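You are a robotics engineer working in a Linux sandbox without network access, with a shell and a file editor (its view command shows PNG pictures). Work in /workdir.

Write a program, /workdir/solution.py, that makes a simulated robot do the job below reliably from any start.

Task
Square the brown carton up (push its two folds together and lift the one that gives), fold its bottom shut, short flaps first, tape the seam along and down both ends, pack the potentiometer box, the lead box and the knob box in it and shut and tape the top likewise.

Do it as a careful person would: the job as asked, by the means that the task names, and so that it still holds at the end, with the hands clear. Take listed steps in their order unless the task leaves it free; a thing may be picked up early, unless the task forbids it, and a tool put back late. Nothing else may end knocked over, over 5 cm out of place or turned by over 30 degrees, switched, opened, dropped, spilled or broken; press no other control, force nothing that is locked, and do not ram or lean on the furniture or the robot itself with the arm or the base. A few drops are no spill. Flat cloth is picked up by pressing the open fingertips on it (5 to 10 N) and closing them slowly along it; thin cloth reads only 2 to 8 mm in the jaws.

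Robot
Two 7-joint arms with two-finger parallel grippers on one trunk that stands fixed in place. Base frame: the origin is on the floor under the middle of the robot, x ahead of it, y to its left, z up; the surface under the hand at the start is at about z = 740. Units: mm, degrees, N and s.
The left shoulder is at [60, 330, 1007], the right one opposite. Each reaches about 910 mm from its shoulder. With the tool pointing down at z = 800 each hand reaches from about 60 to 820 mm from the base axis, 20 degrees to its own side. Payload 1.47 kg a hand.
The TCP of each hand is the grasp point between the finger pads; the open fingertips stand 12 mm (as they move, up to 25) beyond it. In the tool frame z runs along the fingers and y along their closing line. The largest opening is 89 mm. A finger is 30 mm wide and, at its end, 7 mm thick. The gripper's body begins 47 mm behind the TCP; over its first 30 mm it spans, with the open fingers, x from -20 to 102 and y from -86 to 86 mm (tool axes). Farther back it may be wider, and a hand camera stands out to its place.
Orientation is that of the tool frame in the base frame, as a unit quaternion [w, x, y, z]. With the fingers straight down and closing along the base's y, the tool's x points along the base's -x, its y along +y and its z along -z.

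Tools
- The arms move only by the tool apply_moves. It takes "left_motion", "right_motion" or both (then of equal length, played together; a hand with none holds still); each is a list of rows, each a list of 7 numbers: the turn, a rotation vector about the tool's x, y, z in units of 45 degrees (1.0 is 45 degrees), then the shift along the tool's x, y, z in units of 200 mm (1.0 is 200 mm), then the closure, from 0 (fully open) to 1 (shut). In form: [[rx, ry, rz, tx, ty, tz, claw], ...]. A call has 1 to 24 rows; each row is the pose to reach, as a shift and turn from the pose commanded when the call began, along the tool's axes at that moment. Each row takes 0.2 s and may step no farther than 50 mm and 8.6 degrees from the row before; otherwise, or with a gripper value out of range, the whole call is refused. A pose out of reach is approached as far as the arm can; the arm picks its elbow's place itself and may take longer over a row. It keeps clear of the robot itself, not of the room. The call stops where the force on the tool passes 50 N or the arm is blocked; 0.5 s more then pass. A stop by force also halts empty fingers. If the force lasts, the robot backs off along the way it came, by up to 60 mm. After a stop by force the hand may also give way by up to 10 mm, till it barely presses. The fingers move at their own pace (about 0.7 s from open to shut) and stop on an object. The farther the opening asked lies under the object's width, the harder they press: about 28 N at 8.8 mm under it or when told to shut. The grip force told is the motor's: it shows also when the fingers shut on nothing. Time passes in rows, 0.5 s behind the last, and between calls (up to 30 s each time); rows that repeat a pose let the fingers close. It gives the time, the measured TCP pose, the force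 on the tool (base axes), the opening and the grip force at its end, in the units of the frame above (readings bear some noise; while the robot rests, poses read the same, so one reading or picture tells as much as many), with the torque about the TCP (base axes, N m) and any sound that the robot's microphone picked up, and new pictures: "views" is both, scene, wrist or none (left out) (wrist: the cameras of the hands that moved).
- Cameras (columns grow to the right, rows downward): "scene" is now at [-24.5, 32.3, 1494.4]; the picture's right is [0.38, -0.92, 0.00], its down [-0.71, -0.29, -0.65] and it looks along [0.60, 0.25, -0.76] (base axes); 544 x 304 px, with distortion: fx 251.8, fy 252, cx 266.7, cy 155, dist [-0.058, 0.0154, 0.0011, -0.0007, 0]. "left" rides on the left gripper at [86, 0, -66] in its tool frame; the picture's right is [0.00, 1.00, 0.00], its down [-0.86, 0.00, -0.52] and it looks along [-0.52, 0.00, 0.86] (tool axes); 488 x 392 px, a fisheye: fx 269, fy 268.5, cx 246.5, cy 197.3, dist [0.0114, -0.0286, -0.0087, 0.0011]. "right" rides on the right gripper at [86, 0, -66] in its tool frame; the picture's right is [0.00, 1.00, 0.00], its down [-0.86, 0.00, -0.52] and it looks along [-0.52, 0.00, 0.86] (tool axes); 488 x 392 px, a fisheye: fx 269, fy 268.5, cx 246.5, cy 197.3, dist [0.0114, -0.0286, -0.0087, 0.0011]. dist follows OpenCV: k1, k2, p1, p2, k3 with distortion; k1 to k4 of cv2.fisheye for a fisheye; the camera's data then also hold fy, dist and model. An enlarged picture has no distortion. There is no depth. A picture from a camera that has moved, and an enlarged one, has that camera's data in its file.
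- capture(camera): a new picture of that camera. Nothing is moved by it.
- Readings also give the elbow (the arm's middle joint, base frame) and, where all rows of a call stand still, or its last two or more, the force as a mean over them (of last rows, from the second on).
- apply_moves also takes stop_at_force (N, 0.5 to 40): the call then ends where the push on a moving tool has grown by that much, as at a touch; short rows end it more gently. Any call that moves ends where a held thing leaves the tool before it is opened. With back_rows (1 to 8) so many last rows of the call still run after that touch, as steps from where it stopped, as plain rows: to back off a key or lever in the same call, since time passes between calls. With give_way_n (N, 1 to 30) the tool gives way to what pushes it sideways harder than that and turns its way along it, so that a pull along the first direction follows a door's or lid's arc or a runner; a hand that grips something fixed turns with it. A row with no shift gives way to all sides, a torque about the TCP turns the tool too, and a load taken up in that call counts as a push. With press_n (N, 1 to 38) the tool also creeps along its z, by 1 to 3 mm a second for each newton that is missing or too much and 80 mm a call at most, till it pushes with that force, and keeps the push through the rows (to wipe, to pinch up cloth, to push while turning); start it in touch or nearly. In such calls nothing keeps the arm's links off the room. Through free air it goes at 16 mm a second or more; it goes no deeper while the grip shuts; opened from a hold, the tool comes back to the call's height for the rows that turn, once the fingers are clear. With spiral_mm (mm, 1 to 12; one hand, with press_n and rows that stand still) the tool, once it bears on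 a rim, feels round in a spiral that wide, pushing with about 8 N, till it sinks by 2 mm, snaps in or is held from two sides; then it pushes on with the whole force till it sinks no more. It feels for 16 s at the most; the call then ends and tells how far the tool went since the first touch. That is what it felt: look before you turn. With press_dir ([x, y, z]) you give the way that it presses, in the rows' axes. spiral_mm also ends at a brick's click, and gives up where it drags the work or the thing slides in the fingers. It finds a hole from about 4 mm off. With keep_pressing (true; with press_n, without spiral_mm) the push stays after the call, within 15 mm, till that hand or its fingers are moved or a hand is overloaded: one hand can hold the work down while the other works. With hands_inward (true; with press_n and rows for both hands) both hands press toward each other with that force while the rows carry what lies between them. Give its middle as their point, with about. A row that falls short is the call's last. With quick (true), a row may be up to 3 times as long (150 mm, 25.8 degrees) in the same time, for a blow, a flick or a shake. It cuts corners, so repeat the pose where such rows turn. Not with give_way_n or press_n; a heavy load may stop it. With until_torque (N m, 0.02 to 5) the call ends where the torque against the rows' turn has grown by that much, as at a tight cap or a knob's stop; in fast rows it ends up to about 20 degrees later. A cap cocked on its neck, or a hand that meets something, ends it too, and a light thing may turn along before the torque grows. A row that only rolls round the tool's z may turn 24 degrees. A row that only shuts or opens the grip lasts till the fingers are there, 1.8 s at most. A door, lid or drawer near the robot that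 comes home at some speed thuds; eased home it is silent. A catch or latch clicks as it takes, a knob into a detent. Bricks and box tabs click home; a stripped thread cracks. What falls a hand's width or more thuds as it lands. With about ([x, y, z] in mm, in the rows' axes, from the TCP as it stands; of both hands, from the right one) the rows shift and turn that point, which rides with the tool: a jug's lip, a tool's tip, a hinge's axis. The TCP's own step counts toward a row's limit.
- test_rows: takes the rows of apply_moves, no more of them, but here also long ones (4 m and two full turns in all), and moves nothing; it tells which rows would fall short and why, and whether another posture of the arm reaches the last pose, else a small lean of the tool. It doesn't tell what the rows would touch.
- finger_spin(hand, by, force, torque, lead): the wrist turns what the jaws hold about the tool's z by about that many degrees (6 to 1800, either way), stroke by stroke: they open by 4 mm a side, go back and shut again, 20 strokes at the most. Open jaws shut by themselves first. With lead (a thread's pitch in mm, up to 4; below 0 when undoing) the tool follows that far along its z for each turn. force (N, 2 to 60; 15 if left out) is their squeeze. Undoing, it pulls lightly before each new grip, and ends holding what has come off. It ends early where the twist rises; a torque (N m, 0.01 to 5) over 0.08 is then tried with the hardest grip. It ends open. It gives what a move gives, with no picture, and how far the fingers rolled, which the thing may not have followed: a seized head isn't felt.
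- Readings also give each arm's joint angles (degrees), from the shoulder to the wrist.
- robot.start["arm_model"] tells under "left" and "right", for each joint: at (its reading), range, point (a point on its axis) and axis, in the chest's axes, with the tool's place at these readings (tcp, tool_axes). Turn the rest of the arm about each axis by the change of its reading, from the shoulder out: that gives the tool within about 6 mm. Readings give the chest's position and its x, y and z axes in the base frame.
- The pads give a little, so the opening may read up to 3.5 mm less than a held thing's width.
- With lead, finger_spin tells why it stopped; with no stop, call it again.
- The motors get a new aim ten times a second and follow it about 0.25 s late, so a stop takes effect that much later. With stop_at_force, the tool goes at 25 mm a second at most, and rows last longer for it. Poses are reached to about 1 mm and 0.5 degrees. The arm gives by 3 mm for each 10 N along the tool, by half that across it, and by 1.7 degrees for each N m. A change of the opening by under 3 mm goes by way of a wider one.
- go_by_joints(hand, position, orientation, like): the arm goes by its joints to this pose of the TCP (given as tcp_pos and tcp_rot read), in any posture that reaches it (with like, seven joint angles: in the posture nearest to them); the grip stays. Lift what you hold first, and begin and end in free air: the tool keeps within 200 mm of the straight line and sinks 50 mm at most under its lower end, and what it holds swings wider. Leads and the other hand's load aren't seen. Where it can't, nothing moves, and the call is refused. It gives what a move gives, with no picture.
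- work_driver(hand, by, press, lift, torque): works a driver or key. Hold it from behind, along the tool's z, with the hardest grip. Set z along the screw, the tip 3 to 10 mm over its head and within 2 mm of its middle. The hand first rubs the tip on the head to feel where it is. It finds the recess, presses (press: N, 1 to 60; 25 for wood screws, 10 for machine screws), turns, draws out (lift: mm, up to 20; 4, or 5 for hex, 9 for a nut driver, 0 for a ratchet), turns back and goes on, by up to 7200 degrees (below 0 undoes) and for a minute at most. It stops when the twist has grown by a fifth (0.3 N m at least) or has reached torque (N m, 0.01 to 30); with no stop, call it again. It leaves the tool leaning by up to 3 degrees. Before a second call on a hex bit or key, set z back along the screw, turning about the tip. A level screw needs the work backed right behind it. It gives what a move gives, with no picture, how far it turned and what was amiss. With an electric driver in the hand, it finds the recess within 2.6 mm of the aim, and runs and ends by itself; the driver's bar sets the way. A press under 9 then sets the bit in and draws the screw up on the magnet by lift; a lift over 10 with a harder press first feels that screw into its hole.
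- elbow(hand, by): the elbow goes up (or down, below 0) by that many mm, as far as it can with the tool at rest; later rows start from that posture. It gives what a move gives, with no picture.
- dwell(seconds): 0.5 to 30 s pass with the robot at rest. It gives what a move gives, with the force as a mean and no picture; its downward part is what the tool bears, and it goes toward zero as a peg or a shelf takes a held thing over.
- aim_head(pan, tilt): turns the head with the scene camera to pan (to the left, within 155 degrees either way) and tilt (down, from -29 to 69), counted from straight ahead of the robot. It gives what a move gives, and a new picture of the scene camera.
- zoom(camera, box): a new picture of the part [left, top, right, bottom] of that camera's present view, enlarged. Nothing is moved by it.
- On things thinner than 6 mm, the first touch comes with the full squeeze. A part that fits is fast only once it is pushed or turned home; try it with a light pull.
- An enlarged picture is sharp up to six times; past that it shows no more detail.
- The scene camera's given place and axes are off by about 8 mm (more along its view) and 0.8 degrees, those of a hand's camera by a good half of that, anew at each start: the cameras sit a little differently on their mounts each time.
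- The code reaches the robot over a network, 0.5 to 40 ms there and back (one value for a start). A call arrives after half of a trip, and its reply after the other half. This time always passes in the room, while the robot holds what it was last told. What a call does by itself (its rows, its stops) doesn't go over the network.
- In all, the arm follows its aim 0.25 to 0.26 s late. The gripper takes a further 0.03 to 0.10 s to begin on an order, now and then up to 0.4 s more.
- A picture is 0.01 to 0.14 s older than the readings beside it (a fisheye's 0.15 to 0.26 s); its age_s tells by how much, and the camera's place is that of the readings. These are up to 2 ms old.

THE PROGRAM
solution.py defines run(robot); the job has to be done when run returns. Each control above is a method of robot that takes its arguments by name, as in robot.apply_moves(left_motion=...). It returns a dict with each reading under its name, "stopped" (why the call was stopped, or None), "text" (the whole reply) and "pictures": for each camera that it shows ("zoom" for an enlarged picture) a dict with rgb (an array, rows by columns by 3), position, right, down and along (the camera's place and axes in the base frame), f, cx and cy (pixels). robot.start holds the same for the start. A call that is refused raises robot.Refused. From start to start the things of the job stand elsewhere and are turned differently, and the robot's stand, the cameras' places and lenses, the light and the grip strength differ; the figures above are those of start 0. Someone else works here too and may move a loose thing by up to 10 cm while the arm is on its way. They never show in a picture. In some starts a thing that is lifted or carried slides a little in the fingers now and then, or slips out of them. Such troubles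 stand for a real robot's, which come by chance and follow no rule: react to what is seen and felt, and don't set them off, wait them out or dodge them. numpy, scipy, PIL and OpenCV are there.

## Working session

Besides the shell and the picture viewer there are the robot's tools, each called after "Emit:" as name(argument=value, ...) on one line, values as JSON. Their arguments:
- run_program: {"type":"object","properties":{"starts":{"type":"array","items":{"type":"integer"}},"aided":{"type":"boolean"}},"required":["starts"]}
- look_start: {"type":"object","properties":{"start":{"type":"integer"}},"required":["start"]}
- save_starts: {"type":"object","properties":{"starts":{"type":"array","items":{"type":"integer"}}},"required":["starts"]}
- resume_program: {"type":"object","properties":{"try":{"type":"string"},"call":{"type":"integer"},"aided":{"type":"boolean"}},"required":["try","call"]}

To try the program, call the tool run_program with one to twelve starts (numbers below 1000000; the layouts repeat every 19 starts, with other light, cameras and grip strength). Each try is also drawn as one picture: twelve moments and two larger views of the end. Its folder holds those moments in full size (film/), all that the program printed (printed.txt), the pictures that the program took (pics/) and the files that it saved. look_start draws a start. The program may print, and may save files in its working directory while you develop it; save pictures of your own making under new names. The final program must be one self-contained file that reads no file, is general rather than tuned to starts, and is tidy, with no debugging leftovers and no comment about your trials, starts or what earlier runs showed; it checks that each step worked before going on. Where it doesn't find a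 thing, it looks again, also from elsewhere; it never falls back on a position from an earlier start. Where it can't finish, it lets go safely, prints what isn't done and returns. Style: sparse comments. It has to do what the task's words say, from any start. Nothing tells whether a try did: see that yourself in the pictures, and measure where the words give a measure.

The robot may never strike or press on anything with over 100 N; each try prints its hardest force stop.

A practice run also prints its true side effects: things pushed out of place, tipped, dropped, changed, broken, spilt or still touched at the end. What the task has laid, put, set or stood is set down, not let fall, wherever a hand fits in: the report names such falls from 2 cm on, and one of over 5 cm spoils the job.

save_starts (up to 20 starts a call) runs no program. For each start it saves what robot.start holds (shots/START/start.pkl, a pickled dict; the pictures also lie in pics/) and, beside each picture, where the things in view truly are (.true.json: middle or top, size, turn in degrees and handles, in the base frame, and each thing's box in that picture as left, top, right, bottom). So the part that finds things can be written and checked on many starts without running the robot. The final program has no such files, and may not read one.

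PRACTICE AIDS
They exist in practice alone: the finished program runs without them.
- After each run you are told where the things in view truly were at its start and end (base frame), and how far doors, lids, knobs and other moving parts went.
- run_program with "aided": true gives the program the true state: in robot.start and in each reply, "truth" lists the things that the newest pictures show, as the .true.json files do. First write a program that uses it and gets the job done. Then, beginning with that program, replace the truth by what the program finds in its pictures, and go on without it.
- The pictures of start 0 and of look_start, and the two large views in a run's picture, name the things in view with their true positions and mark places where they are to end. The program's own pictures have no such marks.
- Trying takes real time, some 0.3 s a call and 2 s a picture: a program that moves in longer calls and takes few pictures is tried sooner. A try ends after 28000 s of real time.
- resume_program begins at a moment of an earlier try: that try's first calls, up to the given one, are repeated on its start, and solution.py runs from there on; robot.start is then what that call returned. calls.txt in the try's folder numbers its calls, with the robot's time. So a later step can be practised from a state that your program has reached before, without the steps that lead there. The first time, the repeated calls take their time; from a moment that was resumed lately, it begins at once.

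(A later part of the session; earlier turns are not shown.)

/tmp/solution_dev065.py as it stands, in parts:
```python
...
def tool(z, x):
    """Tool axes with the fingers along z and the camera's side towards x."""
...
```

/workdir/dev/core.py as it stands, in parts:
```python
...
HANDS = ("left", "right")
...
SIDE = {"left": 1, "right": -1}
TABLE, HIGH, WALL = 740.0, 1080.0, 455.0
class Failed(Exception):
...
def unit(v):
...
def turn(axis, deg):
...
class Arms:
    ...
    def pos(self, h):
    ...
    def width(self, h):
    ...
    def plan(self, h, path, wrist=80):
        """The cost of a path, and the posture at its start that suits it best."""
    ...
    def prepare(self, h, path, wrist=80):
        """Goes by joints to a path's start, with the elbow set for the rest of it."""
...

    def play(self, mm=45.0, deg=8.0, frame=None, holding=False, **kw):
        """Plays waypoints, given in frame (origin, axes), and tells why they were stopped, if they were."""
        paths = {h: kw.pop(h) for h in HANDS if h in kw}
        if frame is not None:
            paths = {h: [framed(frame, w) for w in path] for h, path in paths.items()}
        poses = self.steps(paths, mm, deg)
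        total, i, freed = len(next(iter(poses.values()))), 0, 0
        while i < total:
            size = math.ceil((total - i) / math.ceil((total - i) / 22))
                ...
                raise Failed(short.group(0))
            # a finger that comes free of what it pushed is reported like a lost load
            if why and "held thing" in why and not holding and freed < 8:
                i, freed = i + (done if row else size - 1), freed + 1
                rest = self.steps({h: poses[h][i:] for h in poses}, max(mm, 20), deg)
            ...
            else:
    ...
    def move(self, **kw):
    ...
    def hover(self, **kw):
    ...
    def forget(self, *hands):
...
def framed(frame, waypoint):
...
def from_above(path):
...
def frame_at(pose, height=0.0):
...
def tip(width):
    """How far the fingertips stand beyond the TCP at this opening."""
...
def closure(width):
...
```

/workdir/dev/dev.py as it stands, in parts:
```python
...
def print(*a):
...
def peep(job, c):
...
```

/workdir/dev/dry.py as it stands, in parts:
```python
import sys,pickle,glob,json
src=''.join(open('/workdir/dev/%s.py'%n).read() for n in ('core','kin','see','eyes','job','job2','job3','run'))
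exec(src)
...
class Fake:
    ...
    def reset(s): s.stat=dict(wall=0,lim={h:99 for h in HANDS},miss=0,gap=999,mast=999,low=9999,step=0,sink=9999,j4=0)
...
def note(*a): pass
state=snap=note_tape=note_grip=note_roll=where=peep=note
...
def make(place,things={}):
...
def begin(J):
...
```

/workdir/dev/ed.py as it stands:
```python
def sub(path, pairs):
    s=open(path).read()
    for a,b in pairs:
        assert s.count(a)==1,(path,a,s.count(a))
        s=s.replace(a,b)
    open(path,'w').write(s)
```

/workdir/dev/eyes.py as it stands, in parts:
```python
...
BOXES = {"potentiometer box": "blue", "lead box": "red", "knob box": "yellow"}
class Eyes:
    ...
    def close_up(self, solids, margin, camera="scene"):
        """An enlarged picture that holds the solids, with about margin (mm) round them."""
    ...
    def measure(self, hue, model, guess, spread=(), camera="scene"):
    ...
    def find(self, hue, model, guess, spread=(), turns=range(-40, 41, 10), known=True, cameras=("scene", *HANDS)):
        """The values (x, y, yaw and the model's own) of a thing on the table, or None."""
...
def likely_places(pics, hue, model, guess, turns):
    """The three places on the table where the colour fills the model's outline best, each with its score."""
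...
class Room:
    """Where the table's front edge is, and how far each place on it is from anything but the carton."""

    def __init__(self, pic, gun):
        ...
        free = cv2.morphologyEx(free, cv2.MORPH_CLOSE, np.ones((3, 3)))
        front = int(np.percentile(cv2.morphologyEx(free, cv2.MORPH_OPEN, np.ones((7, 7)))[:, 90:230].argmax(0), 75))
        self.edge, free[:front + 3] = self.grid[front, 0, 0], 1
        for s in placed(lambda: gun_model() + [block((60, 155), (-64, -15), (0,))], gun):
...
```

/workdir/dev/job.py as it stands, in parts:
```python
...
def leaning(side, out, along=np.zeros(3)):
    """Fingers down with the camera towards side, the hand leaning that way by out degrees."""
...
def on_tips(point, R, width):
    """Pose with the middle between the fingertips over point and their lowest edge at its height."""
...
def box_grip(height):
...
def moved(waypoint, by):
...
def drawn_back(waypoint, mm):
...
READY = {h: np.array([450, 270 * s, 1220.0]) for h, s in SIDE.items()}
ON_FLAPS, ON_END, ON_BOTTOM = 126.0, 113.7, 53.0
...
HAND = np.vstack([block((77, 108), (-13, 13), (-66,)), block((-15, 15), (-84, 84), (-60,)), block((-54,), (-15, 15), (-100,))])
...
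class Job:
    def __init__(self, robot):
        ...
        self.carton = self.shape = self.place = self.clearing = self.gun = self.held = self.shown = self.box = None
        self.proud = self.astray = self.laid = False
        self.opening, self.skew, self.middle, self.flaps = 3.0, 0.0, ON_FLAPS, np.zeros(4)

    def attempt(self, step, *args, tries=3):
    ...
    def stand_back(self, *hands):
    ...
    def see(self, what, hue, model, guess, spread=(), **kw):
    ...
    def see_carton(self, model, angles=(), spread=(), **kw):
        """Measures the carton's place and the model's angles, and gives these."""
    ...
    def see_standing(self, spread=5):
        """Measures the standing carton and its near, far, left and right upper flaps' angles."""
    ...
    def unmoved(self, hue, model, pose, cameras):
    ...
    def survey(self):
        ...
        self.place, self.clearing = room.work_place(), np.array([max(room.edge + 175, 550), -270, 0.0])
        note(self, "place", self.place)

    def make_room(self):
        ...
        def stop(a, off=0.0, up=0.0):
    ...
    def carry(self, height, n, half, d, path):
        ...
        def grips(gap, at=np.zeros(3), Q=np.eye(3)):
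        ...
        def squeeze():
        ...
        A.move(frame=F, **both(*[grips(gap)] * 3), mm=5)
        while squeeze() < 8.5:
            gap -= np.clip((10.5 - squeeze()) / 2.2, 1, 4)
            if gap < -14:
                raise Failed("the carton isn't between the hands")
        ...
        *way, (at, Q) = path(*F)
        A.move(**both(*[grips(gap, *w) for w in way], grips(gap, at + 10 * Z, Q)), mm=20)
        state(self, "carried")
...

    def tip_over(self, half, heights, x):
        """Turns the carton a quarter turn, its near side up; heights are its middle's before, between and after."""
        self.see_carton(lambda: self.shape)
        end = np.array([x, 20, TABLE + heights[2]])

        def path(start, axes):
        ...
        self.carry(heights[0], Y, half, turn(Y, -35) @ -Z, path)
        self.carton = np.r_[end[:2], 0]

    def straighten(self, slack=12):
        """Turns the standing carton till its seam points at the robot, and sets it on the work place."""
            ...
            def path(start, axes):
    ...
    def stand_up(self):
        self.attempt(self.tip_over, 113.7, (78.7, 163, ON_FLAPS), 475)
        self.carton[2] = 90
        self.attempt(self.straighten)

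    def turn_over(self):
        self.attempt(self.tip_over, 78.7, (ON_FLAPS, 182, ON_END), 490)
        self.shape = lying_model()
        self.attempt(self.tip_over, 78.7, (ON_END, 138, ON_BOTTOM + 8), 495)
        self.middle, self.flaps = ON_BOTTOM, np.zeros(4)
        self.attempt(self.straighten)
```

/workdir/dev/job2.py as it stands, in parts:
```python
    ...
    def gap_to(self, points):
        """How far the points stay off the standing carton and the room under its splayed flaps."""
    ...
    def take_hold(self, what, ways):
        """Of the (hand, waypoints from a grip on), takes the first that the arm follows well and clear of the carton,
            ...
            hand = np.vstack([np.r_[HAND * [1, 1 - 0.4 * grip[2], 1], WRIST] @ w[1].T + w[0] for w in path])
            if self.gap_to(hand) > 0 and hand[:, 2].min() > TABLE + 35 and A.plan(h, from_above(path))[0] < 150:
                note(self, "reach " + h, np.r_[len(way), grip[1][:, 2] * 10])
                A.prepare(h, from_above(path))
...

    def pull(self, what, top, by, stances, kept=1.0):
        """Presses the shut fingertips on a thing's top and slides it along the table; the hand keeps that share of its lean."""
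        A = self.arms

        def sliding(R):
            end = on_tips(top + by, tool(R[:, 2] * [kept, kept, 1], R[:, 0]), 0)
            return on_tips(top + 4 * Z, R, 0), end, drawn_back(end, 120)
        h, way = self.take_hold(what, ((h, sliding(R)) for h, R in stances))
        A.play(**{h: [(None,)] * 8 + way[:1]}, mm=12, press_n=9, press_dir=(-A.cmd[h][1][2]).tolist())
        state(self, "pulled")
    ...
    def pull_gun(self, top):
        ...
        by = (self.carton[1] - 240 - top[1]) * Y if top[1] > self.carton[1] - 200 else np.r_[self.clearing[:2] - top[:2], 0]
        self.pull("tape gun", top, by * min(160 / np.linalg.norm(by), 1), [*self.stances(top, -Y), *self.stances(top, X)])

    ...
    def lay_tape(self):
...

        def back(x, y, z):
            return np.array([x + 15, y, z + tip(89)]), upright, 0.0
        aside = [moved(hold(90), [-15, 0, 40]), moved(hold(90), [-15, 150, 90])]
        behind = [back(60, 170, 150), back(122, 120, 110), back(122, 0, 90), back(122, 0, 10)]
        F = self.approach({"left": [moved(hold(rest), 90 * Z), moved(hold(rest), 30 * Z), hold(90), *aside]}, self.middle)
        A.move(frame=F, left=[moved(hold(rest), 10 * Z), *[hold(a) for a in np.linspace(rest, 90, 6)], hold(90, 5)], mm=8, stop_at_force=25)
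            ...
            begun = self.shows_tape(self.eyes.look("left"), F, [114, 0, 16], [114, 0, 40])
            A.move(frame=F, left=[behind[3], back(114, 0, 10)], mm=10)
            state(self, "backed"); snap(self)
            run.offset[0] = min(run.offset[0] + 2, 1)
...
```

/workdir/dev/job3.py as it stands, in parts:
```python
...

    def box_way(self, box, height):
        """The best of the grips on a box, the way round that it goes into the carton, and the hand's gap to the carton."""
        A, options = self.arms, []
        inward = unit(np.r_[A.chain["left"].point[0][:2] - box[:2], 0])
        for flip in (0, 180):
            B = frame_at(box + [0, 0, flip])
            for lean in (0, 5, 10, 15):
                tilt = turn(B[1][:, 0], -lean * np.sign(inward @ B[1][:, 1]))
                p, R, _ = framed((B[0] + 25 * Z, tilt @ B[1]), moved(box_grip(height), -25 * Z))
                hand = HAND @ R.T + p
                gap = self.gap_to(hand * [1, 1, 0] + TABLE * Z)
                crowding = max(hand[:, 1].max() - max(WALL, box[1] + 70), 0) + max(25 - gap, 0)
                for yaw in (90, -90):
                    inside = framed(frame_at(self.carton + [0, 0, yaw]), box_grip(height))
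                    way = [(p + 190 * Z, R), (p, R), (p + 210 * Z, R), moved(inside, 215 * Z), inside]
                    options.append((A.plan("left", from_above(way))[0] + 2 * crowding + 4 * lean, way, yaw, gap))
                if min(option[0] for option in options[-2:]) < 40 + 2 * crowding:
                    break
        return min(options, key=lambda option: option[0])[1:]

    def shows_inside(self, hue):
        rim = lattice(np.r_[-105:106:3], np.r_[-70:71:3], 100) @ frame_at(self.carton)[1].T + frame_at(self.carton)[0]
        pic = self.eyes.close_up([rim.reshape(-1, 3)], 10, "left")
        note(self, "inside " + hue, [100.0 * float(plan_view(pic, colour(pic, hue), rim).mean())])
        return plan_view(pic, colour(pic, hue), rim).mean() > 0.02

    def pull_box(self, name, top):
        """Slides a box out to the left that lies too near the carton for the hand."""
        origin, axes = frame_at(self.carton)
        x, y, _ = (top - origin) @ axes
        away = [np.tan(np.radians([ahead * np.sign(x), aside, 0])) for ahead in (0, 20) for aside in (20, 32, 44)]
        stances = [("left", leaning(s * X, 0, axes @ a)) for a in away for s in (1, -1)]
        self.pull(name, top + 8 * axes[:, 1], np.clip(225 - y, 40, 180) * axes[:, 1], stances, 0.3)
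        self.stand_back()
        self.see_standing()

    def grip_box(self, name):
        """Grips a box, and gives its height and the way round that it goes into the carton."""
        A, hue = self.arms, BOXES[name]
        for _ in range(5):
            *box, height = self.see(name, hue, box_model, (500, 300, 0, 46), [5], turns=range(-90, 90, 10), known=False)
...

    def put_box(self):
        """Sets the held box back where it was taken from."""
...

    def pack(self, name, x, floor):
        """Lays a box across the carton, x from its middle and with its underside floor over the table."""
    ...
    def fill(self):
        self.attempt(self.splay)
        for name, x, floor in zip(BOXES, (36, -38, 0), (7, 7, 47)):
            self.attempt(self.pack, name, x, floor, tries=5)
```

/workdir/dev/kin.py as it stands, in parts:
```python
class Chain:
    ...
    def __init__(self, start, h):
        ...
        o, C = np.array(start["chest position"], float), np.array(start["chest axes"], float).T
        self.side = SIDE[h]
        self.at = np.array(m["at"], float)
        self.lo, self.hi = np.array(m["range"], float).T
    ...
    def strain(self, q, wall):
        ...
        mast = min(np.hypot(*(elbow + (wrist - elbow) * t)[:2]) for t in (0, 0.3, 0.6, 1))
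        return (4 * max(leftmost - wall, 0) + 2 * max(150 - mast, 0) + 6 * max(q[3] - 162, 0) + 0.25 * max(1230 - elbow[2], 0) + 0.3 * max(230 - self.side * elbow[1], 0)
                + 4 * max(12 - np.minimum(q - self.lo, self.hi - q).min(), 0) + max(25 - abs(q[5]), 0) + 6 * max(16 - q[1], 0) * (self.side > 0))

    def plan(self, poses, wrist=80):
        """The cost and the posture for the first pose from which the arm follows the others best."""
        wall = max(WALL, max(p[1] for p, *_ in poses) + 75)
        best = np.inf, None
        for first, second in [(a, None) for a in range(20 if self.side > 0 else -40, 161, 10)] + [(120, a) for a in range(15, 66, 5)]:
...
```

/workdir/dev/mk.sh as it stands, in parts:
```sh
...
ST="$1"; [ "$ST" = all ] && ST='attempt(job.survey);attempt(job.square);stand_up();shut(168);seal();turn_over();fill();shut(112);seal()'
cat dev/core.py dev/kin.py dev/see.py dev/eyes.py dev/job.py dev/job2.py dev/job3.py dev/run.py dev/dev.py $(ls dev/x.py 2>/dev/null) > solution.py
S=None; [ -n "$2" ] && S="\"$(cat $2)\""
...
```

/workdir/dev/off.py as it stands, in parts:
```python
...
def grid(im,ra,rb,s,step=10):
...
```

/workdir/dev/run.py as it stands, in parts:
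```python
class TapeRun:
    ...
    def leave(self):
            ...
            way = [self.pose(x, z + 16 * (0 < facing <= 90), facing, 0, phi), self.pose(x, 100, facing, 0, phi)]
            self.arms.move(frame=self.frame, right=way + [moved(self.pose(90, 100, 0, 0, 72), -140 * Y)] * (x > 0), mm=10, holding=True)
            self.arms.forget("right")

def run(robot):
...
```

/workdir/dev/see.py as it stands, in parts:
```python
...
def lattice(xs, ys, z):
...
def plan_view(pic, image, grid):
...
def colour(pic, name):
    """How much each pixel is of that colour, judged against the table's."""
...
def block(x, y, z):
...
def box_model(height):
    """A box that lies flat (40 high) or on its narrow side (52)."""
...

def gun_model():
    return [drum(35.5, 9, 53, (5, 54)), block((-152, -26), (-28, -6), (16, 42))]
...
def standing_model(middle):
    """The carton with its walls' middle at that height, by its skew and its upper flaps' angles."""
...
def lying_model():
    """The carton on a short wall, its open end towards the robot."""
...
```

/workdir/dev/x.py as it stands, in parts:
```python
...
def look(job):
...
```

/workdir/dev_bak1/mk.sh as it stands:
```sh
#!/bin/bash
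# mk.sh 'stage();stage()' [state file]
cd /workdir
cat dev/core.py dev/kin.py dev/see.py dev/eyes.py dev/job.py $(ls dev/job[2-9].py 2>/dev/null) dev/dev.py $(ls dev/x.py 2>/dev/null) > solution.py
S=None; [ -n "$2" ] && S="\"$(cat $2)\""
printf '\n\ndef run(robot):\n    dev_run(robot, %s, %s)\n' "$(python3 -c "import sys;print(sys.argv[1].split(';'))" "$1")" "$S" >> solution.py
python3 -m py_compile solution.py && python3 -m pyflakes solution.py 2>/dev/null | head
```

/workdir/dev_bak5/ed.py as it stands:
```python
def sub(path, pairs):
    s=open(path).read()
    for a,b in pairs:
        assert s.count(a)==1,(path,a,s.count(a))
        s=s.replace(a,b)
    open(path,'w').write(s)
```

```bash
cd /workdir; rm -rf dev_bak6; cp -r dev dev_bak6; cat > /tmp/p.py <<'E'
import sys; sys.path.insert(0,'/workdir/dev')
from ed import sub
sub('dev/run.py',[('''            self.arms.move(frame=self.frame, right=way + [moved(self.pose(90, 100, 0, 0, 72), -140 * Y)] * (x > 0), mm=10, holding=True)
''','''            if x > 0:
                way.append(moved(self.pose(90, 100, 0, 0, 72), -140 * Y))
            self.arms.move(frame=self.frame, right=way, mm=10, holding=True)
''')])
sub('dev/eyes.py',[('''    """Where the table's front edge is, and how far each place on it is from anything but the carton."""''',
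'''    """Where the table's front edge and the wall on its left are, and how far each place is from anything but the carton."""'''),
('''        front = int(np.percentile(cv2.morphologyEx(free, cv2.MORPH_OPEN, np.ones((7, 7)))[:, 90:230].argmax(0), 75))
''','''        areas = cv2.connectedComponents(cv2.morphologyEx(free, cv2.MORPH_OPEN, np.ones((7, 7))))[1]
        table = np.isin(areas, areas[115:]) & (areas > 0)
        front = int(np.percentile(table[:, 90:230].argmax(0), 75))
        self.wall = max(self.grid[0, -1, 1] - 4 * np.median(table[front + 8:165, ::-1].argmax(1)), WALL + 25)
''')])
sub('dev/kin.py',[('''        self.side = SIDE[h]
''','''        self.side, self.wall = SIDE[h], np.inf
'''),('''        wall = max(WALL, max(p[1] for p, *_ in poses) + 75)
''','''        wall = np.clip(max(p[1] for p, *_ in poses) + 75, WALL, self.wall - 15)
''')])
sub('dev/see.py',[('''def gun_model():''','''def upright_box_model():
    return [block((-26, 26), (-20, 20), (0, 114))]


def gun_model():''')])
sub('dev/core.py',[('''    def play(self, mm=45.0, deg=8.0, frame=None, holding=False, **kw):
        """Plays waypoints, given in frame (origin, axes), and tells why they were stopped, if they were."""
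''','''    def play(self, mm=45.0, deg=8.0, frame=None, holding=False, squeezing=False, **kw):
        """Plays waypoints, given in frame (origin, axes), and tells why they were stopped, if they were."""
'''),
('''            # a finger that comes free of what it pushed is reported like a lost load
            if why and "held thing" in why and not holding and freed < 8:
''','''            # a finger that comes free of what it pushed is reported like a lost load, a squeeze now and then like a block
            if why and ("held thing" in why and not holding and freed < 8 or "blocked (hand" in why and squeezing and freed < 2):
''')])
sub('dev/job.py',[('''        self.proud = self.astray = self.laid = False
''','''        self.proud = self.astray = self.laid = False
        self.wall = WALL
'''),
('''        note(self, "place", self.place)
''','''        self.wall = A.chain["left"].wall = room.wall
        note(self, "place", np.r_[self.place, room.edge, room.wall])
'''),
('''        while squeeze() < 8.5:
            gap -= np.clip((10.5 - squeeze()) / 2.2, 1, 4)
''','''        while squeeze() < 7.5:
            gap -= np.clip((9.5 - squeeze()) / 2.2, 1, 4)
'''),
('''grips(gap, at + 10 * Z, Q)), mm=20)''','''grips(gap, at + 10 * Z, Q)), mm=20, squeezing=True)'''),
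('''    def tip_over(self, half, heights, x):
        """Turns the carton a quarter turn, its near side up; heights are its middle's before, between and after."""
        self.see_carton(lambda: self.shape)
''','''    def tip_over(self, half, heights, x, turned):
        """Turns the carton a quarter turn, its near side up, unless it shows the turned shape already;
        heights are its middle's before, between and after."""
        try:
            self.see_carton(lambda: self.shape)
        except Failed:
            self.see_carton(lambda: turned)
            return
'''),
('''        self.carton = np.r_[end[:2], 0]

''','''        self.carton, self.shape = np.r_[end[:2], 0], turned

'''),
('''        self.attempt(self.tip_over, 113.7, (78.7, 163, ON_FLAPS), 475)
        self.carton[2] = 90
''','''        self.attempt(self.tip_over, 113.7, (78.7, 163, ON_FLAPS), 475, [p @ turn(Z, 90) for p in standing_model(ON_FLAPS)(*np.zeros(5))])
        self.carton[2] += 90
'''),
('''(ON_FLAPS, 182, ON_END), 490)
        self.shape = lying_model()
        self.attempt(self.tip_over, 78.7, (ON_END, 138, ON_BOTTOM + 8), 495)
''','''(ON_FLAPS, 182, ON_END), 490, lying_model())
        self.attempt(self.tip_over, 78.7, (ON_END, 138, ON_BOTTOM + 8), 495, standing_model(ON_BOTTOM)(*np.zeros(5)))
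''')])
sub('dev/job2.py',[('''            if self.gap_to(hand) > 0 and hand[:, 2].min() > TABLE + 35 and A.plan(h, from_above(path))[0] < 150:
''','''            clear = self.gap_to(hand) > 0 and hand[:, 2].min() > TABLE + 35 and hand[:, 1].max() < self.wall - 10
            if clear and A.plan(h, from_above(path))[0] < 150:
'''),
('''        def back(x, y, z):
            return np.array([x + 15, y, z + tip(89)]), upright, 0.0
''','''        def far_end(x, y, z):
            return np.array([x, y, z + tip(89)]), upright, 0.0
'''),
('''        behind = [back(60, 170, 150), back(122, 120, 110), back(122, 0, 90), back(122, 0, 10)]
''','''        behind = [far_end(75, 170, 150), far_end(137, 120, 110), far_end(137, 0, 90), far_end(96, 0, 70), far_end(96, 0, 48)]
'''),
('''            A.move(frame=F, left=[behind[3], back(114, 0, 10)], mm=10)
''','''            # held down at its far end, the carton neither tips nor slides as the roller rounds the near edge
            A.hover(frame=F, left=behind[3:4], mm=15)
            A.move(frame=F, left=behind[4:], mm=4)
''')])
s=open('dev/job3.py').read()
a,b=s.index('    def box_way('),s.index('    def put_box(')
s=s[:a]+'''    def box_way(self, box, height):
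        """The best of the grips on a box and the way round that it goes into the carton, or None."""
        A, options = self.arms, []
        inward = unit(np.r_[A.chain["left"].point[0][:2] - box[:2], 0]) if box[1] < self.wall - 110 else -Y
        for flip in (0, 180):
            B = frame_at(box + [0, 0, flip])
            for lean in (0, 5, 10, 15):
                tilt = turn(B[1][:, 0], -lean * np.sign(inward @ B[1][:, 1]))
                p, R, _ = framed((B[0] + 25 * Z, tilt @ B[1]), moved(box_grip(height), -25 * Z))
                hand = HAND @ R.T + p
                gap = min(self.gap_to(hand * [1, 1, 0] + TABLE * Z) + 8, self.wall - 6 - hand[:, 1].max())
                for yaw in (90, -90) if gap > 0 else ():
                    inside = framed(frame_at(self.carton + [0, 0, yaw]), box_grip(height))
                    way = [(p + 190 * Z, R), (p, R), (p + 210 * Z, R), moved(inside, 215 * Z), inside]
                    options.append((A.plan("left", from_above(way))[0] + 2 * max(33 - gap, 0) + 4 * lean, way, yaw))
                if options and min(option[0] for option in options[-2:]) < 40:
                    break
        note(self, "box costs", np.r_[box, height, sorted(option[0] for option in options)[:2]])
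        return min((option for option in options if option[0] < 300), key=lambda option: option[0], default=None)

    def shows_inside(self, hue):
        rim = lattice(np.r_[-105:106:3], np.r_[-70:71:3], 100) @ frame_at(self.carton)[1].T + frame_at(self.carton)[0]
        for h in HANDS:
            pic = self.eyes.close_up([rim.reshape(-1, 3)], 10, h)
            note(self, "inside " + hue, [100.0 * float(plan_view(pic, colour(pic, hue), rim).mean())])
            if plan_view(pic, colour(pic, hue), rim).mean() > 0.02:
                return True
        return False

    def odd_box_top(self, name):
        """Roughly where the top of a box is that stands on end or leans on something."""
        pics = [self.eyes.look(camera) for camera in ("scene", "left")]
        fits = [(score, np.r_[pose[:2], TABLE + top]) for model, top in ((lambda: box_model(52), 62), (upright_box_model, 114))
                for pose, score in likely_places(pics, BOXES[name], model, np.array([500.0, 300, 0]), range(-90, 90, 10))
                if pose[1] > self.gun[1] + 170 and self.gap_to(frame_at(pose)[0][None]) > -50]
        note(self, "odd box", np.ravel([np.r_[100 * f[0], f[1]] for f in fits]))
        score, top = max(fits, key=lambda found: found[0], default=(0, None))
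        if score < 0.35:
            raise Failed(f"the {name} can't be seen")
        return top

    def pull_box(self, name, top):
        """Slides a box that can't be gripped as it is towards the free room beside the carton."""
        origin, axes = frame_at(self.carton)
        x, y, _ = (top - origin) @ axes
        side = 1 if y > -40 else -1
        by = axes @ [np.clip(x, -40, 80) - x if abs(y) > 215 else 0, 245 * side - y, 0]
        leans = [axes @ np.tan(np.radians([ahead * np.sign(x), aside * side, 0])) for ahead in (0, 20) for aside in (20, 32, 44)]
        stances = [(HANDS[side < 0], leaning(s * X, 0, lean)) for lean in leans for s in (1, -1)]
        if abs(y) > 215:
            stances = [*self.stances(top, X), *self.stances(top, -Y), *stances]
        self.pull(name, top + 8 * unit(by), unit(by) * np.clip(np.linalg.norm(by), 70, 180), stances, 1 if abs(y) > 215 else 0.3)
        self.stand_back()
        self.see_standing()

    def grip_box(self, name):
        """Grips a box, and gives its height and the way round that it goes into the carton."""
        A, hue = self.arms, BOXES[name]
        for _ in range(6):
            values = self.eyes.find(hue, box_model, (500, 300, 0, 46), [5], turns=range(-90, 90, 10), known=False)
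            if values is None:
                self.pull_box(name, self.odd_box_top(name))
                continue
            note(self, name, values)
            height = 40 if values[3] < 46 else 52
            box = self.eyes.measure(hue, lambda: box_model(height), values[:3], camera=self.eyes.camera)[0]
            best = self.box_way(box, height)
            if best is None:
                self.pull_box(name, np.r_[box[:2], TABLE + height])
                continue
            _, way, yaw = best
            above, grip = way[:2]
            A.prepare("left", from_above(way))
            A.hover(left=[(*above, closure(80)), moved(grip, 60 * Z)], stop_at_force=15)
            A.move(left=[moved(grip, 36 * Z)], mm=12)
            if self.unmoved(hue, lambda: box_model(height), box, ("left", "scene")):
                A.move(left=[grip], mm=5, stop_at_force=8)
                A.move(left=[(*grip, 1.0)] * 2)
                state(self, "gripped")
                if abs(A.width("left") + height - 91) < 4:
                    self.box = grip
                    return height, yaw
                A.move(left=[(*grip, closure(80))] * 2)
            A.move(left=[above])
            self.stand_back()
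        raise Failed(f"the {name} can't be gripped")

'''+s[b:]
a=s.index('    def pack(')
s=s[:a]+'''    def pack(self, name, slots):
        """Lays a box across the carton, in the first of the slots (from its middle) where it comes to rest under the rim."""
        A = self.arms
        self.see_standing()
        if self.shows_inside(BOXES[name]):
            return
        height, yaw = self.grip_box(name)

        def inside(x, z):
            return framed(frame_at(self.carton), framed(([x, 0, z], turn(Z, yaw)), box_grip(height)))
        try:
            A.move(left=[moved(self.box, 30 * Z)], mm=10, holding=True)
            A.hover(left=[moved(self.box, 210 * Z), inside(0.8 * slots[0], 215)], mm=30, holding=True)
            if not self.unmoved("brown", lambda: self.shape, self.carton, ("scene", "left")):
                A.move(left=[(READY["left"] - 100 * Z,)], mm=30, holding=True)
                self.see_standing()
                A.hover(left=[inside(0.8 * slots[0], 215)], mm=30, holding=True)
        finally:
            A.forget("left")
        for x in slots:
            why = (A.play(left=[inside(0.8 * x, 150), inside(0.8 * x, 72)], mm=8, stop_at_force=8, holding=True)
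                   or A.play(left=[inside(x, 57), inside(x, -3)], mm=3, stop_at_force=4, holding=True))
            floor = (A.pos("left") - inside(x, 0)[0])[2]
            state(self, "down %.1f" % floor); peep(self, "left")
            if why and "held thing" in why:
                raise stop(why)
            if floor + height < 104:
                break
            A.move(left=[inside(0.8 * x, floor + 20), inside(0.8 * x, 150)], mm=15, holding=True)
        else:
            raise Failed(f"there is no room for the {name} in the carton")
        A.move(left=[(None, None, closure(99 - height))] * 3 + [inside(x, floor + 35), inside(0.8 * x, floor + 55), inside(0.8 * x, 190)], mm=15)
        self.box = None
        self.stand_back()
        self.see_standing()
        if not self.shows_inside(BOXES[name]):
            raise Failed(f"the {name} can't be seen in the carton")

    def fill(self):
        self.attempt(self.splay)
        for name, slots in zip(BOXES, ((36,), (-38, 36), (0, 36, -38))):
            self.attempt(self.pack, name, slots, tries=5)
'''
open('dev/job3.py','w').write(s)
sub('dev/x.py',[('''    for name, x, floor in zip(BOXES, (36, -38, 0), (7, 7, 47)):
        job.attempt(job.pack, name, x, floor, tries=5)''','''    for name, slots in zip(BOXES, ((36,), (-38, 36), (0, 36, -38))):
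        job.attempt(job.pack, name, slots, tries=5)''')])
E
python3 /tmp/p.py && dev/mk.sh all; sed -n 62,124p dev/dry.py
```

```text
    def aim_head(s,**k): return s.reply()
def note(*a): pass
state=snap=note_tape=note_grip=note_roll=where=peep=note
class Dry(Job):
    def see(self,what,hue,model,guess,spread=(),**kw):
        return np.r_[self.things.get(what,guess),40][:len(guess)]
    def unmoved(self,*a): return True
    def save(self,n): pass
    def check_grip(self): pass
    def attempt(self,step,*a,tries=3): return step(*a)
    def shows_inside(self,hue):
        self.seen=not getattr(self,'seen',True); return self.seen
    def tape(self): self.lay_tape()
    def shows_tape(self,*a): return True
    def see_gun(self): return self.things.get('tape gun',self.gun),gun_model,0
_plan=Chain.plan
def plan2(self,poses,wrist=80):
    c,q=_plan(self,poses,wrist)
    if VERBOSE and c>70:
        import traceback
        print('   cost %.0f'%c,'lr'[self.side<0],q,[f.name for f in traceback.extract_stack() if f.filename=='<string>'][-6:-2])
        if len(sys.argv)>4:
          for first in range(20 if self.side>0 else -40,161,20):
            s,m=self.posture(*poses[0][:2],first,wrist); q=s; out=[]
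            for p,R,_ in poses:
                q,m=self.inverse(p,R,q,4); _,_,P,ax=self.forward(q)
                out.append([max(P[3,1]+100*abs(ax[3,1])+55,P[4,1]+80),-min(np.hypot(*(P[3]+(P[4]-P[3])*t)[:2]) for t in (0,.3,.6,1)),-P[3,2],-np.minimum(q-self.lo,self.hi-q).min(),-abs(q[5]),m])
            print('        ',s,'wall,mast,elbow z,lim,j6,miss',np.abs(np.max(out,0)),q)
    return c,q
Chain.plan=plan2
def make(place,things={}):
    R=Fake(); J=Dry(R); J.eyes.look=lambda *a:0; J.things=dict(things); J.place=np.array(place,float); J.gun=np.array([520,-330,10.]); J.shape=[]; J.clearing=np.array([550,-270,0.]); J.things.update({'potentiometer box':[280,212,80],'lead box':[473,255,47],'knob box':[639,287,66]}) if 'lead box' not in J.things else 0
    def force(h):
        if J.held is None: return 40*KK[h].forward(R.q[h])[1][:,0]+40*Z
        f=sys._getframe(1).f_locals
        return f['self'].frame[1]@f['n']*f['push'] if 'push' in f else np.zeros(3)
    J.arms.force=force
    return R,J
def stage(R,tag,f):
    R.reset(); t=R.t; c=R.calls
    try: f(); e=''
    except Failed as x: e=str(x)
    S=R.stat; print('%-12s j4 %3.0f'%(tag,S['j4']),file=sys.stderr) if S['j4']>166 else 0; print('%-12s wall %3.0f lim %s %s miss %3.0f gap %3.0f mast %3.0f low %4.0f sink %4.0f step %2.0f  %3.0fs %d calls %s'%(tag,S['wall'],S['lim']['left'],S['lim']['right'],S['miss'],S['gap'],S['mast'],S['low'],S['sink'],S['step'],R.t-t,R.calls-c,e))
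def begin(J):
    A=J.arms
    A.jump_upright("right", READY["right"], OUTWARD["right"], 15)
    for first in (-45,135): A.jump_upright("left", np.array([420, 90, 1150.0]), OUTWARD["left"], first)
    J.stand_back()
def whole(place,flat=None):
    R,J=make(place); print('place',place)
    stage(R,'begin',lambda:begin(J))
    J.carton=np.array(flat or [place[0]-50,50,0.])
    stage(R,'pop',lambda:(J.pop_open(),J.stand_back()))
    stage(R,'overfold',lambda:(J.overfold(25,20),J.stand_back()))
    stage(R,'stand',J.stand_up)
    stage(R,'shut',lambda:J.shut(168))
    stage(R,'tape',J.seal)
    stage(R,'turn',J.turn_over)
    stage(R,'fill',J.fill)
    stage(R,'shut',lambda:J.shut(112))
    stage(R,'tape',J.seal)
if __name__=='__main__':
    for pl in eval(sys.argv[2]): whole(pl)
```

```bash
cd /workdir; cat > /tmp/p.py <<'E'
import sys; sys.path.insert(0,'/workdir/dev')
from ed import sub
sub('dev/job3.py',[('''            A.hover(left=[(*above, closure(80)), moved(grip, 60 * Z)], stop_at_force=15)
''','''            A.move(left=[(*above, closure(80))])
            A.hover(left=[moved(grip, 60 * Z)], stop_at_force=15)
''')])
sub('dev/dry.py',[('''    J.arms.force=force
''','''    J.arms.force=force
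    J.wall=J.arms.chain['left'].wall=490
    J.eyes.find=lambda hue,*a,**k: np.r_[J.things[[n for n in BOXES if BOXES[n]==hue][0]],40.]
    J.eyes.measure=lambda hue,model,guess,**k:(np.array(guess,float),1)
''')])
E
python3 /tmp/p.py; cat > /tmp/e3.py <<'E'
import sys
sys.argv=['x','17']
exec(open('/workdir/dev/dry.py').read().replace("if __name__=='__main__'","if 0"))
import glob,json,re
from multiprocessing import Pool
WALLS={0:592,2:588,4:592,12:592,14:592,17:544,7:484}
def setup(wall=490,c=(515,35)):
    R,J=make(c); begin(J); J.carton=np.array([*c,0.]); J.middle=ON_BOTTOM; J.flaps=np.array([0,0,-40,-40.]); J.wall=J.arms.chain['left'].wall=wall; return R,J
seen={}
for f in sorted(glob.glob('/workdir/runs/06[158]_start*/log.txt'))+sorted(glob.glob('/workdir/runs/05[89]_start*/log.txt'))+sorted(glob.glob('/workdir/runs/067_start*/log.txt')):
    n=int(re.search(r'start(\d+)',f).group(1))%19; t=open(f).read()
    pl=re.search(r'^place \[([\d.]+), ([\d.]+)',t,re.M)
    for name in BOXES:
        m=re.search(r'^%s (\[.*?\])'%name,t,re.M)
        if m and pl and (n,name) not in seen: seen[n,name]=(eval(m.group(1))[:3],tuple(map(float,pl.groups())))
def one(k):
    b,c=seen[k]; R,J=setup(WALLS.get(k[0],490),c); o=J.box_way(np.array(b),40)
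    return '%d %s %s %s'%(k[0],k[1][:4],np.round(b).astype(int).tolist(),'NONE' if o is None else '%.0f'%o[0])
if __name__=='__main__':
    with Pool(8) as p: print(' | '.join(p.map(one,sorted(seen))))
E
nproc; time python3 /tmp/e3.py; python3 dev/dry.py 17 '[(515,35),(525,25)]'
```

```text
2
0 knob [719, 395, 40] 47 | 0 lead [496, 495, 79] 107 | 0 pote [518, 338, -14] 42 | 2 knob [602, 401, 16] 39 | 2 lead [595, 301, -1] 38 | 2 pote [383, 334, -76] 58 | 3 knob [639, 285, 66] 33 | 3 lead [474, 253, 47] 70 | 3 pote [282, 211, 80] 63 | 5 knob [561, 239, -44] 66 | 5 lead [394, 208, 16] 212 | 5 pote [400, 383, 81] 106 | 6 knob [641, 284, 20] 43 | 6 lead [448, 208, 81] NONE | 6 pote [450, 390, 82] 123 | 7 knob [619, 291, -51] 34 | 7 lead [501, 291, -60] 45 | 7 pote [320, 371, 35] 117 | 8 knob [662, 287, 37] 36 | 8 lead [535, 304, -93] 49 | 8 pote [389, 381, 41] 87 | 9 knob [716, 241, 50] 52 | 9 lead [597, 324, -76] 27 | 9 pote [482, 212, 81] NONE | 10 knob [726, 222, 57] 49 | 10 lead [628, 354, 1] 38 | 10 pote [498, 225, -33] 87 | 11 knob [635, 252, -40] 33 | 11 lead [528, 292, -89] 53 | 11 pote [376, 360, -39] 56 | 12 knob [767, 382, -92] 74 | 12 lead [639, 468, -4] 30 | 12 pote [525, 337, -23] 38 | 13 knob [561, 293, -33] 21 | 13 lead [411, 289, -51] 49 | 13 pote [294, 241, -88] 61 | 14 knob [611, 435, -60] 35 | 14 lead [537, 291, 68] 42 | 14 pote [326, 384, -8] 52 | 15 knob [673, 253, 17] 45 | 15 lead [658, 374, -14] 33 | 15 pote [440, 246, -28] 72 | 18 knob [779, 386, 43] 52 | 18 lead [713, 259, 34] 47 | 18 pote [614, 393, -86] 95
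place (515, 35)
begin        wall 541 lim 720 734 miss   0 gap 256 mast 243 low 1291 sink 1046 step  0   13s 5 calls 
pop          wall 438 lim 338 743 miss   1 gap 180 mast 181 low 1009 sink 1080 step 18   29s 12 calls 
overfold     wall 449 lim 338 446 miss   0 gap 173 mast 181 low 1015 sink 1080 step 13   53s 14 calls 
stand        wall 438 lim 121 418 miss   1 gap 158 mast 159 low  969 sink 1080 step 28   78s 33 calls 
shut         wall 438 lim 338 739 miss   1 gap  11 mast 212 low 1120 sink 1080 step 12   46s 18 calls 
tape         wall 438 lim 111 415 miss   1 gap  53 mast 151 low  872 sink  873 step 15  122s 56 calls 
turn         wall 438 lim 432 111 miss   1 gap 158 mast 174 low  965 sink 1080 step 31   78s 33 calls 
fill         wall 438 lim 107 754 miss   1 gap  74 mast 147 low 1023 sink 1080 step 18  129s 51 calls 
shut         wall 438 lim 338 736 miss   1 gap  23 mast 151 low 1073 sink 1078 step 11   56s 21 calls 
tape         wall 443 lim 106 409 miss   1 gap  61 mast 154 low  872 sink  873 step 15  122s 56 calls 
place (525, 25)
begin        wall 541 lim 720 734 miss   0 gap 256 mast 243 low 1291 sink 1046 step  0   13s 5 calls 
pop          wall 438 lim 338 744 miss   0 gap 174 mast 174 low 1009 sink 1080 step 12   29s 12 calls 
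overfold     wall 449 lim 338 448 miss   0 gap 173 mast 185 low 1015 sink 1080 step 12   53s 14 calls 
stand        wall 438 lim 121 119 miss   1 gap 158 mast 159 low  966 sink 1080 step 29   78s 33 calls 
shut         wall 438 lim 338 737 miss   1 gap  29 mast 210 low 1120 sink 1073 step 13   46s 18 calls 
tape         wall 449 lim 109 415 miss   1 gap  61 mast 159 low  872 sink  873 step 15  121s 56 calls 
turn         wall 438 lim 432 111 miss   1 gap 158 mast 183 low  965 sink 1080 step 31   78s 33 calls 
fill         wall 438 lim 107 755 miss   1 gap  74 mast 152 low 1022 sink 1080 step 19  129s 51 calls 
shut         wall 438 lim 338 735 miss   1 gap  24 mast 158 low 1072 sink 1078 step 11   56s 21 calls 
tape         wall 449 lim 104 415 miss   1 gap  61 mast 130 low  872 sink  873 step 15  122s 56 calls 
real	2m8.138s
user	4m8.578s
sys	0m0.188s
fill         j4 167
tape         j4 171
fill         j4 167
```

```bash
cd /workdir; cat > /tmp/e4.py <<'E'
exec(open('/tmp/e3.py').read().split('seen={}')[0])
def one(b):
    R,J=setup(); out=[]
    o=J.box_way(np.array(b[:3],float),40) if len(b)<4 else None
    if o is not None: return '%s grip %.0f'%(b,o[0])
    global note
    def note(j,t,v): out.append('%s %s'%(t,np.round(v).tolist()))
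    R.reset()
    try: J.pull_box('box',np.r_[b[:2],740.+(b[3] if len(b)>3 else 40)])
    except Failed as e: out.append(str(e))
    return '%s %s wall %.0f miss %.0f'%(b,out[-1:],R.stat['wall'],R.stat['miss'])
B=[(745,449,-60),(638,438,-10),(638,462,0),(400,462,0),(500,430,90),(850,300,30),(820,150,0),(900,420,80),(250,300,0),(300,440,10),(515,142,0),(515,175,90),(450,160,40),(600,150,-40),(665,100,90),(670,40,90),(370,90,80),(350,30,90),(515,-90,0),(515,-150,70),(500,300,0,114),(640,430,0,114),(480,190,0,114),(750,300,0,114),(350,250,0,114)]
if __name__=='__main__':
    with Pool(2) as p: print('\n'.join(p.map(one,B)))
E
time python3 /tmp/e4.py
```

```text
(745, 449, -60) ['the box lies out of reach'] wall 0 miss 0
(638, 438, -10) ['reach left [2.0, 3.0, 0.0, -10.0]'] wall 510 miss 0
(638, 462, 0) ['the box lies out of reach'] wall 0 miss 0
(400, 462, 0) ['the box lies out of reach'] wall 0 miss 0
(500, 430, 90) ['reach left [2.0, -0.0, 0.0, -10.0]'] wall 506 miss 0
(850, 300, 30) ['reach left [2.0, 3.0, -0.0, -10.0]'] wall 438 miss 1
(820, 150, 0) ['the box lies out of reach'] wall 0 miss 0
(900, 420, 80) ['reach left [2.0, 5.0, 1.0, -9.0]'] wall 496 miss 1
(250, 300, 0) ['the box lies out of reach'] wall 0 miss 0
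(300, 440, 10) ['the box lies out of reach'] wall 0 miss 0
(515, 142, 0) ['reach left [2.0, -0.0, -7.0, -7.0]'] wall 468 miss 0
(515, 175, 90) ['reach left [2.0, -0.0, -3.0, -9.0]'] wall 438 miss 0
(450, 160, 40) ['reach left [2.0, -0.0, -5.0, -8.0]'] wall 438 miss 0
(600, 150, -40) ['reach left [2.0, -0.0, -7.0, -7.0]'] wall 476 miss 0
(665, 100, 90) ['reach left [2.0, -0.0, -5.0, -8.0]'] wall 438 miss 0
(670, 40, 90) ['reach left [2.0, -3.0, -7.0, -7.0]'] wall 449 miss 0
(370, 90, 80) ['reach left [2.0, 3.0, -7.0, -7.0]'] wall 438 miss 0
(350, 30, 90) ['the box lies out of reach'] wall 0 miss 0
(515, -90, 0) ['reach right [2.0, -0.0, 5.0, -8.0]'] wall 0 miss 0
(515, -150, 70) ['reach right [2.0, -0.0, 3.0, -9.0]'] wall 0 miss 0
(500, 300, 0, 114) ['reach left [2.0, -0.0, 0.0, -10.0]'] wall 438 miss 0
(640, 430, 0, 114) ['reach left [2.0, 0.0, 0.0, -10.0]'] wall 506 miss 0
(480, 190, 0, 114) ['reach left [2.0, -0.0, -3.0, -9.0]'] wall 438 miss 0
(750, 300, 0, 114) ['reach left [2.0, 0.0, 0.0, -10.0]'] wall 456 miss 2
(350, 250, 0, 114) ['reach left [2.0, -0.0, -3.0, -9.0]'] wall 441 miss 0
real	0m34.372s
user	1m7.424s
sys	0m0.092s
```

```bash
cd /workdir; cat > /tmp/p.py <<'E'
import sys; sys.path.insert(0,'/workdir/dev')
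from ed import sub
sub('dev/kin.py',[('''        return (4 * max(leftmost - wall, 0) + 2 * max(150 - mast, 0) + 6 * max(q[3] - 162, 0) + 0.25 * max(1230 - elbow[2], 0) + 0.3 * max(230 - self.side * elbow[1], 0)
''','''        return (4 * max(leftmost - wall, 0) + 30 * max(leftmost - self.wall + 5, 0) + 2 * max(150 - mast, 0) + 6 * max(q[3] - 162, 0)
                + 0.25 * max(1230 - elbow[2], 0) + 0.3 * max(230 - self.side * elbow[1], 0)
''')])
sub('dev/job2.py',[('''    def pull(self, what, top, by, stances, kept=1.0):
        """Presses the shut fingertips on a thing's top and slides it along the table; the hand keeps that share of its lean."""
        A = self.arms

        def sliding(R):
            end = on_tips(top + by, tool(R[:, 2] * [kept, kept, 1], R[:, 0]), 0)
            return on_tips(top + 4 * Z, R, 0), end, drawn_back(end, 120)
        h, way = self.take_hold(what, ((h, sliding(R)) for h, R in stances))
''','''    def pull(self, what, top, by):
        """Presses the shut fingertips on a thing's top, leaning as little as they can, and slides it along the table."""
        A = self.arms
        leans = [0 * X] + [math.tan(math.radians(lean)) * turn(Z, a) @ X for lean in (17, 31, 44) for a in range(0, 360, 45)]

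        def sliding(camera, lean):
            end = on_tips(top + by, leaning(camera, 0, lean * (0.3 if lean @ by > 0 else 1)), 0)
            return on_tips(top + 4 * Z, leaning(camera, 0, lean), 0), end, drawn_back(end, 120)
        hands = [h for h in HANDS[::-1] if SIDE[h] * top[1] > -150]
        h, way = self.take_hold(what, ((h, sliding(camera, lean)) for lean in leans for h in hands for camera in (X, -X, -Y, Y)))
'''),
('''by * min(160 / np.linalg.norm(by), 1), [*self.stances(top, -Y), *self.stances(top, X)])''','''by * min(160 / np.linalg.norm(by), 1))''')])
sub('dev/job3.py',[('''        side = 1 if y > -40 else -1
        by = axes @ [np.clip(x, -40, 80) - x if abs(y) > 215 else 0, 245 * side - y, 0]
        leans = [axes @ np.tan(np.radians([ahead * np.sign(x), aside * side, 0])) for ahead in (0, 20) for aside in (20, 32, 44)]
        stances = [(HANDS[side < 0], leaning(s * X, 0, lean)) for lean in leans for s in (1, -1)]
        if abs(y) > 215:
            stances = [*self.stances(top, X), *self.stances(top, -Y), *stances]
        self.pull(name, top + 8 * unit(by), unit(by) * np.clip(np.linalg.norm(by), 70, 180), stances, 1 if abs(y) > 215 else 0.3)
''','''        by = axes @ [np.clip(x, -40, 80) - x if abs(y) > 215 else 0, (250 if y > -40 else -230) - y, 0]
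        self.pull(name, top + 8 * unit(by), unit(by) * np.clip(np.linalg.norm(by), 60, 180))
''')])
E
python3 /tmp/p.py; sed -i 's/^    R.reset()$/    R.reset(); import time; t0=time.process_time()/; s/wall %.0f miss %.0f.%(b,out\[-1:\],R.stat\[.wall.\],R.stat\[.miss.\])/wall %.0f miss %.0f %.0fs'"'"'%(b,out[-1:],R.stat["wall"],R.stat["miss"],time.process_time()-t0)/' /tmp/e4.py; time python3 /tmp/e4.py
```

```text
(745, 449, -60) ['reach left [2.0, 2.0, 2.0, -10.0]'] wall 508 miss 0 0s
(638, 438, -10) ['reach left [2.0, 2.0, 2.0, -10.0]'] wall 495 miss 0 0s
(638, 462, 0) ['reach left [2.0, 0.0, 3.0, -10.0]'] wall 510 miss 0 1s
(400, 462, 0) ['reach left [2.0, 0.0, 3.0, -10.0]'] wall 510 miss 0 1s
(500, 430, 90) ['reach left [2.0, -0.0, -0.0, -10.0]'] wall 506 miss 0 0s
(850, 300, 30) ['reach left [2.0, 3.0, -0.0, -10.0]'] wall 438 miss 1 9s
(820, 150, 0) ['reach left [2.0, 5.0, -0.0, -9.0]'] wall 445 miss 1 26s
(900, 420, 80) ['reach left [2.0, 5.0, -0.0, -9.0]'] wall 501 miss 1 7s
(250, 300, 0) ['reach left [2.0, -3.0, -0.0, -10.0]'] wall 438 miss 1 2s
(300, 440, 10) ['reach left [2.0, 0.0, 3.0, -10.0]'] wall 490 miss 1 2s
(515, 142, 0) ['reach left [2.0, -0.0, -5.0, -9.0]'] wall 438 miss 0 1s
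(515, 175, 90) ['reach left [2.0, -0.0, -3.0, -10.0]'] wall 438 miss 0 1s
(450, 160, 40) ['reach left [2.0, -0.0, -3.0, -10.0]'] wall 438 miss 0 0s
(600, 150, -40) ['reach left [2.0, -0.0, -3.0, -10.0]'] wall 438 miss 0 1s
(665, 100, 90) ['reach left [2.0, -2.0, -2.0, -10.0]'] wall 453 miss 0 4s
(670, 40, 90) ['the box lies out of reach'] wall 0 miss 0 19s
(370, 90, 80) ['reach left [2.0, 3.0, -0.0, -10.0]'] wall 438 miss 1 4s
(350, 30, 90) ['reach right [2.0, 0.0, 0.0, -10.0]'] wall 0 miss 0 1s
(515, -90, 0) ['reach right [2.0, 0.0, 3.0, -10.0]'] wall 0 miss 0 1s
(515, -150, 70) ['reach right [2.0, -0.0, -0.0, -10.0]'] wall 0 miss 0 1s
(500, 300, 0, 114) ['reach left [2.0, -0.0, -0.0, -10.0]'] wall 438 miss 0 0s
(640, 430, 0, 114) ['reach left [2.0, -0.0, -0.0, -10.0]'] wall 506 miss 0 1s
(480, 190, 0, 114) ['reach left [2.0, -0.0, -0.0, -10.0]'] wall 438 miss 0 0s
(750, 300, 0, 114) ['reach left [2.0, -0.0, -0.0, -10.0]'] wall 456 miss 2 1s
(350, 250, 0, 114) ['reach left [2.0, -0.0, -0.0, -10.0]'] wall 438 miss 0 0s
real	1m5.953s
user	1m51.277s
sys	0m0.156s
```

```bash
cd /workdir; dev/mk.sh 'attempt(job.survey);attempt(job.square);boxdrops(job,5,0.35,1.0,3);stand_up();shut(168);seal();turn_over();fill();shut(112);seal()'
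```

```text
(no output)
```

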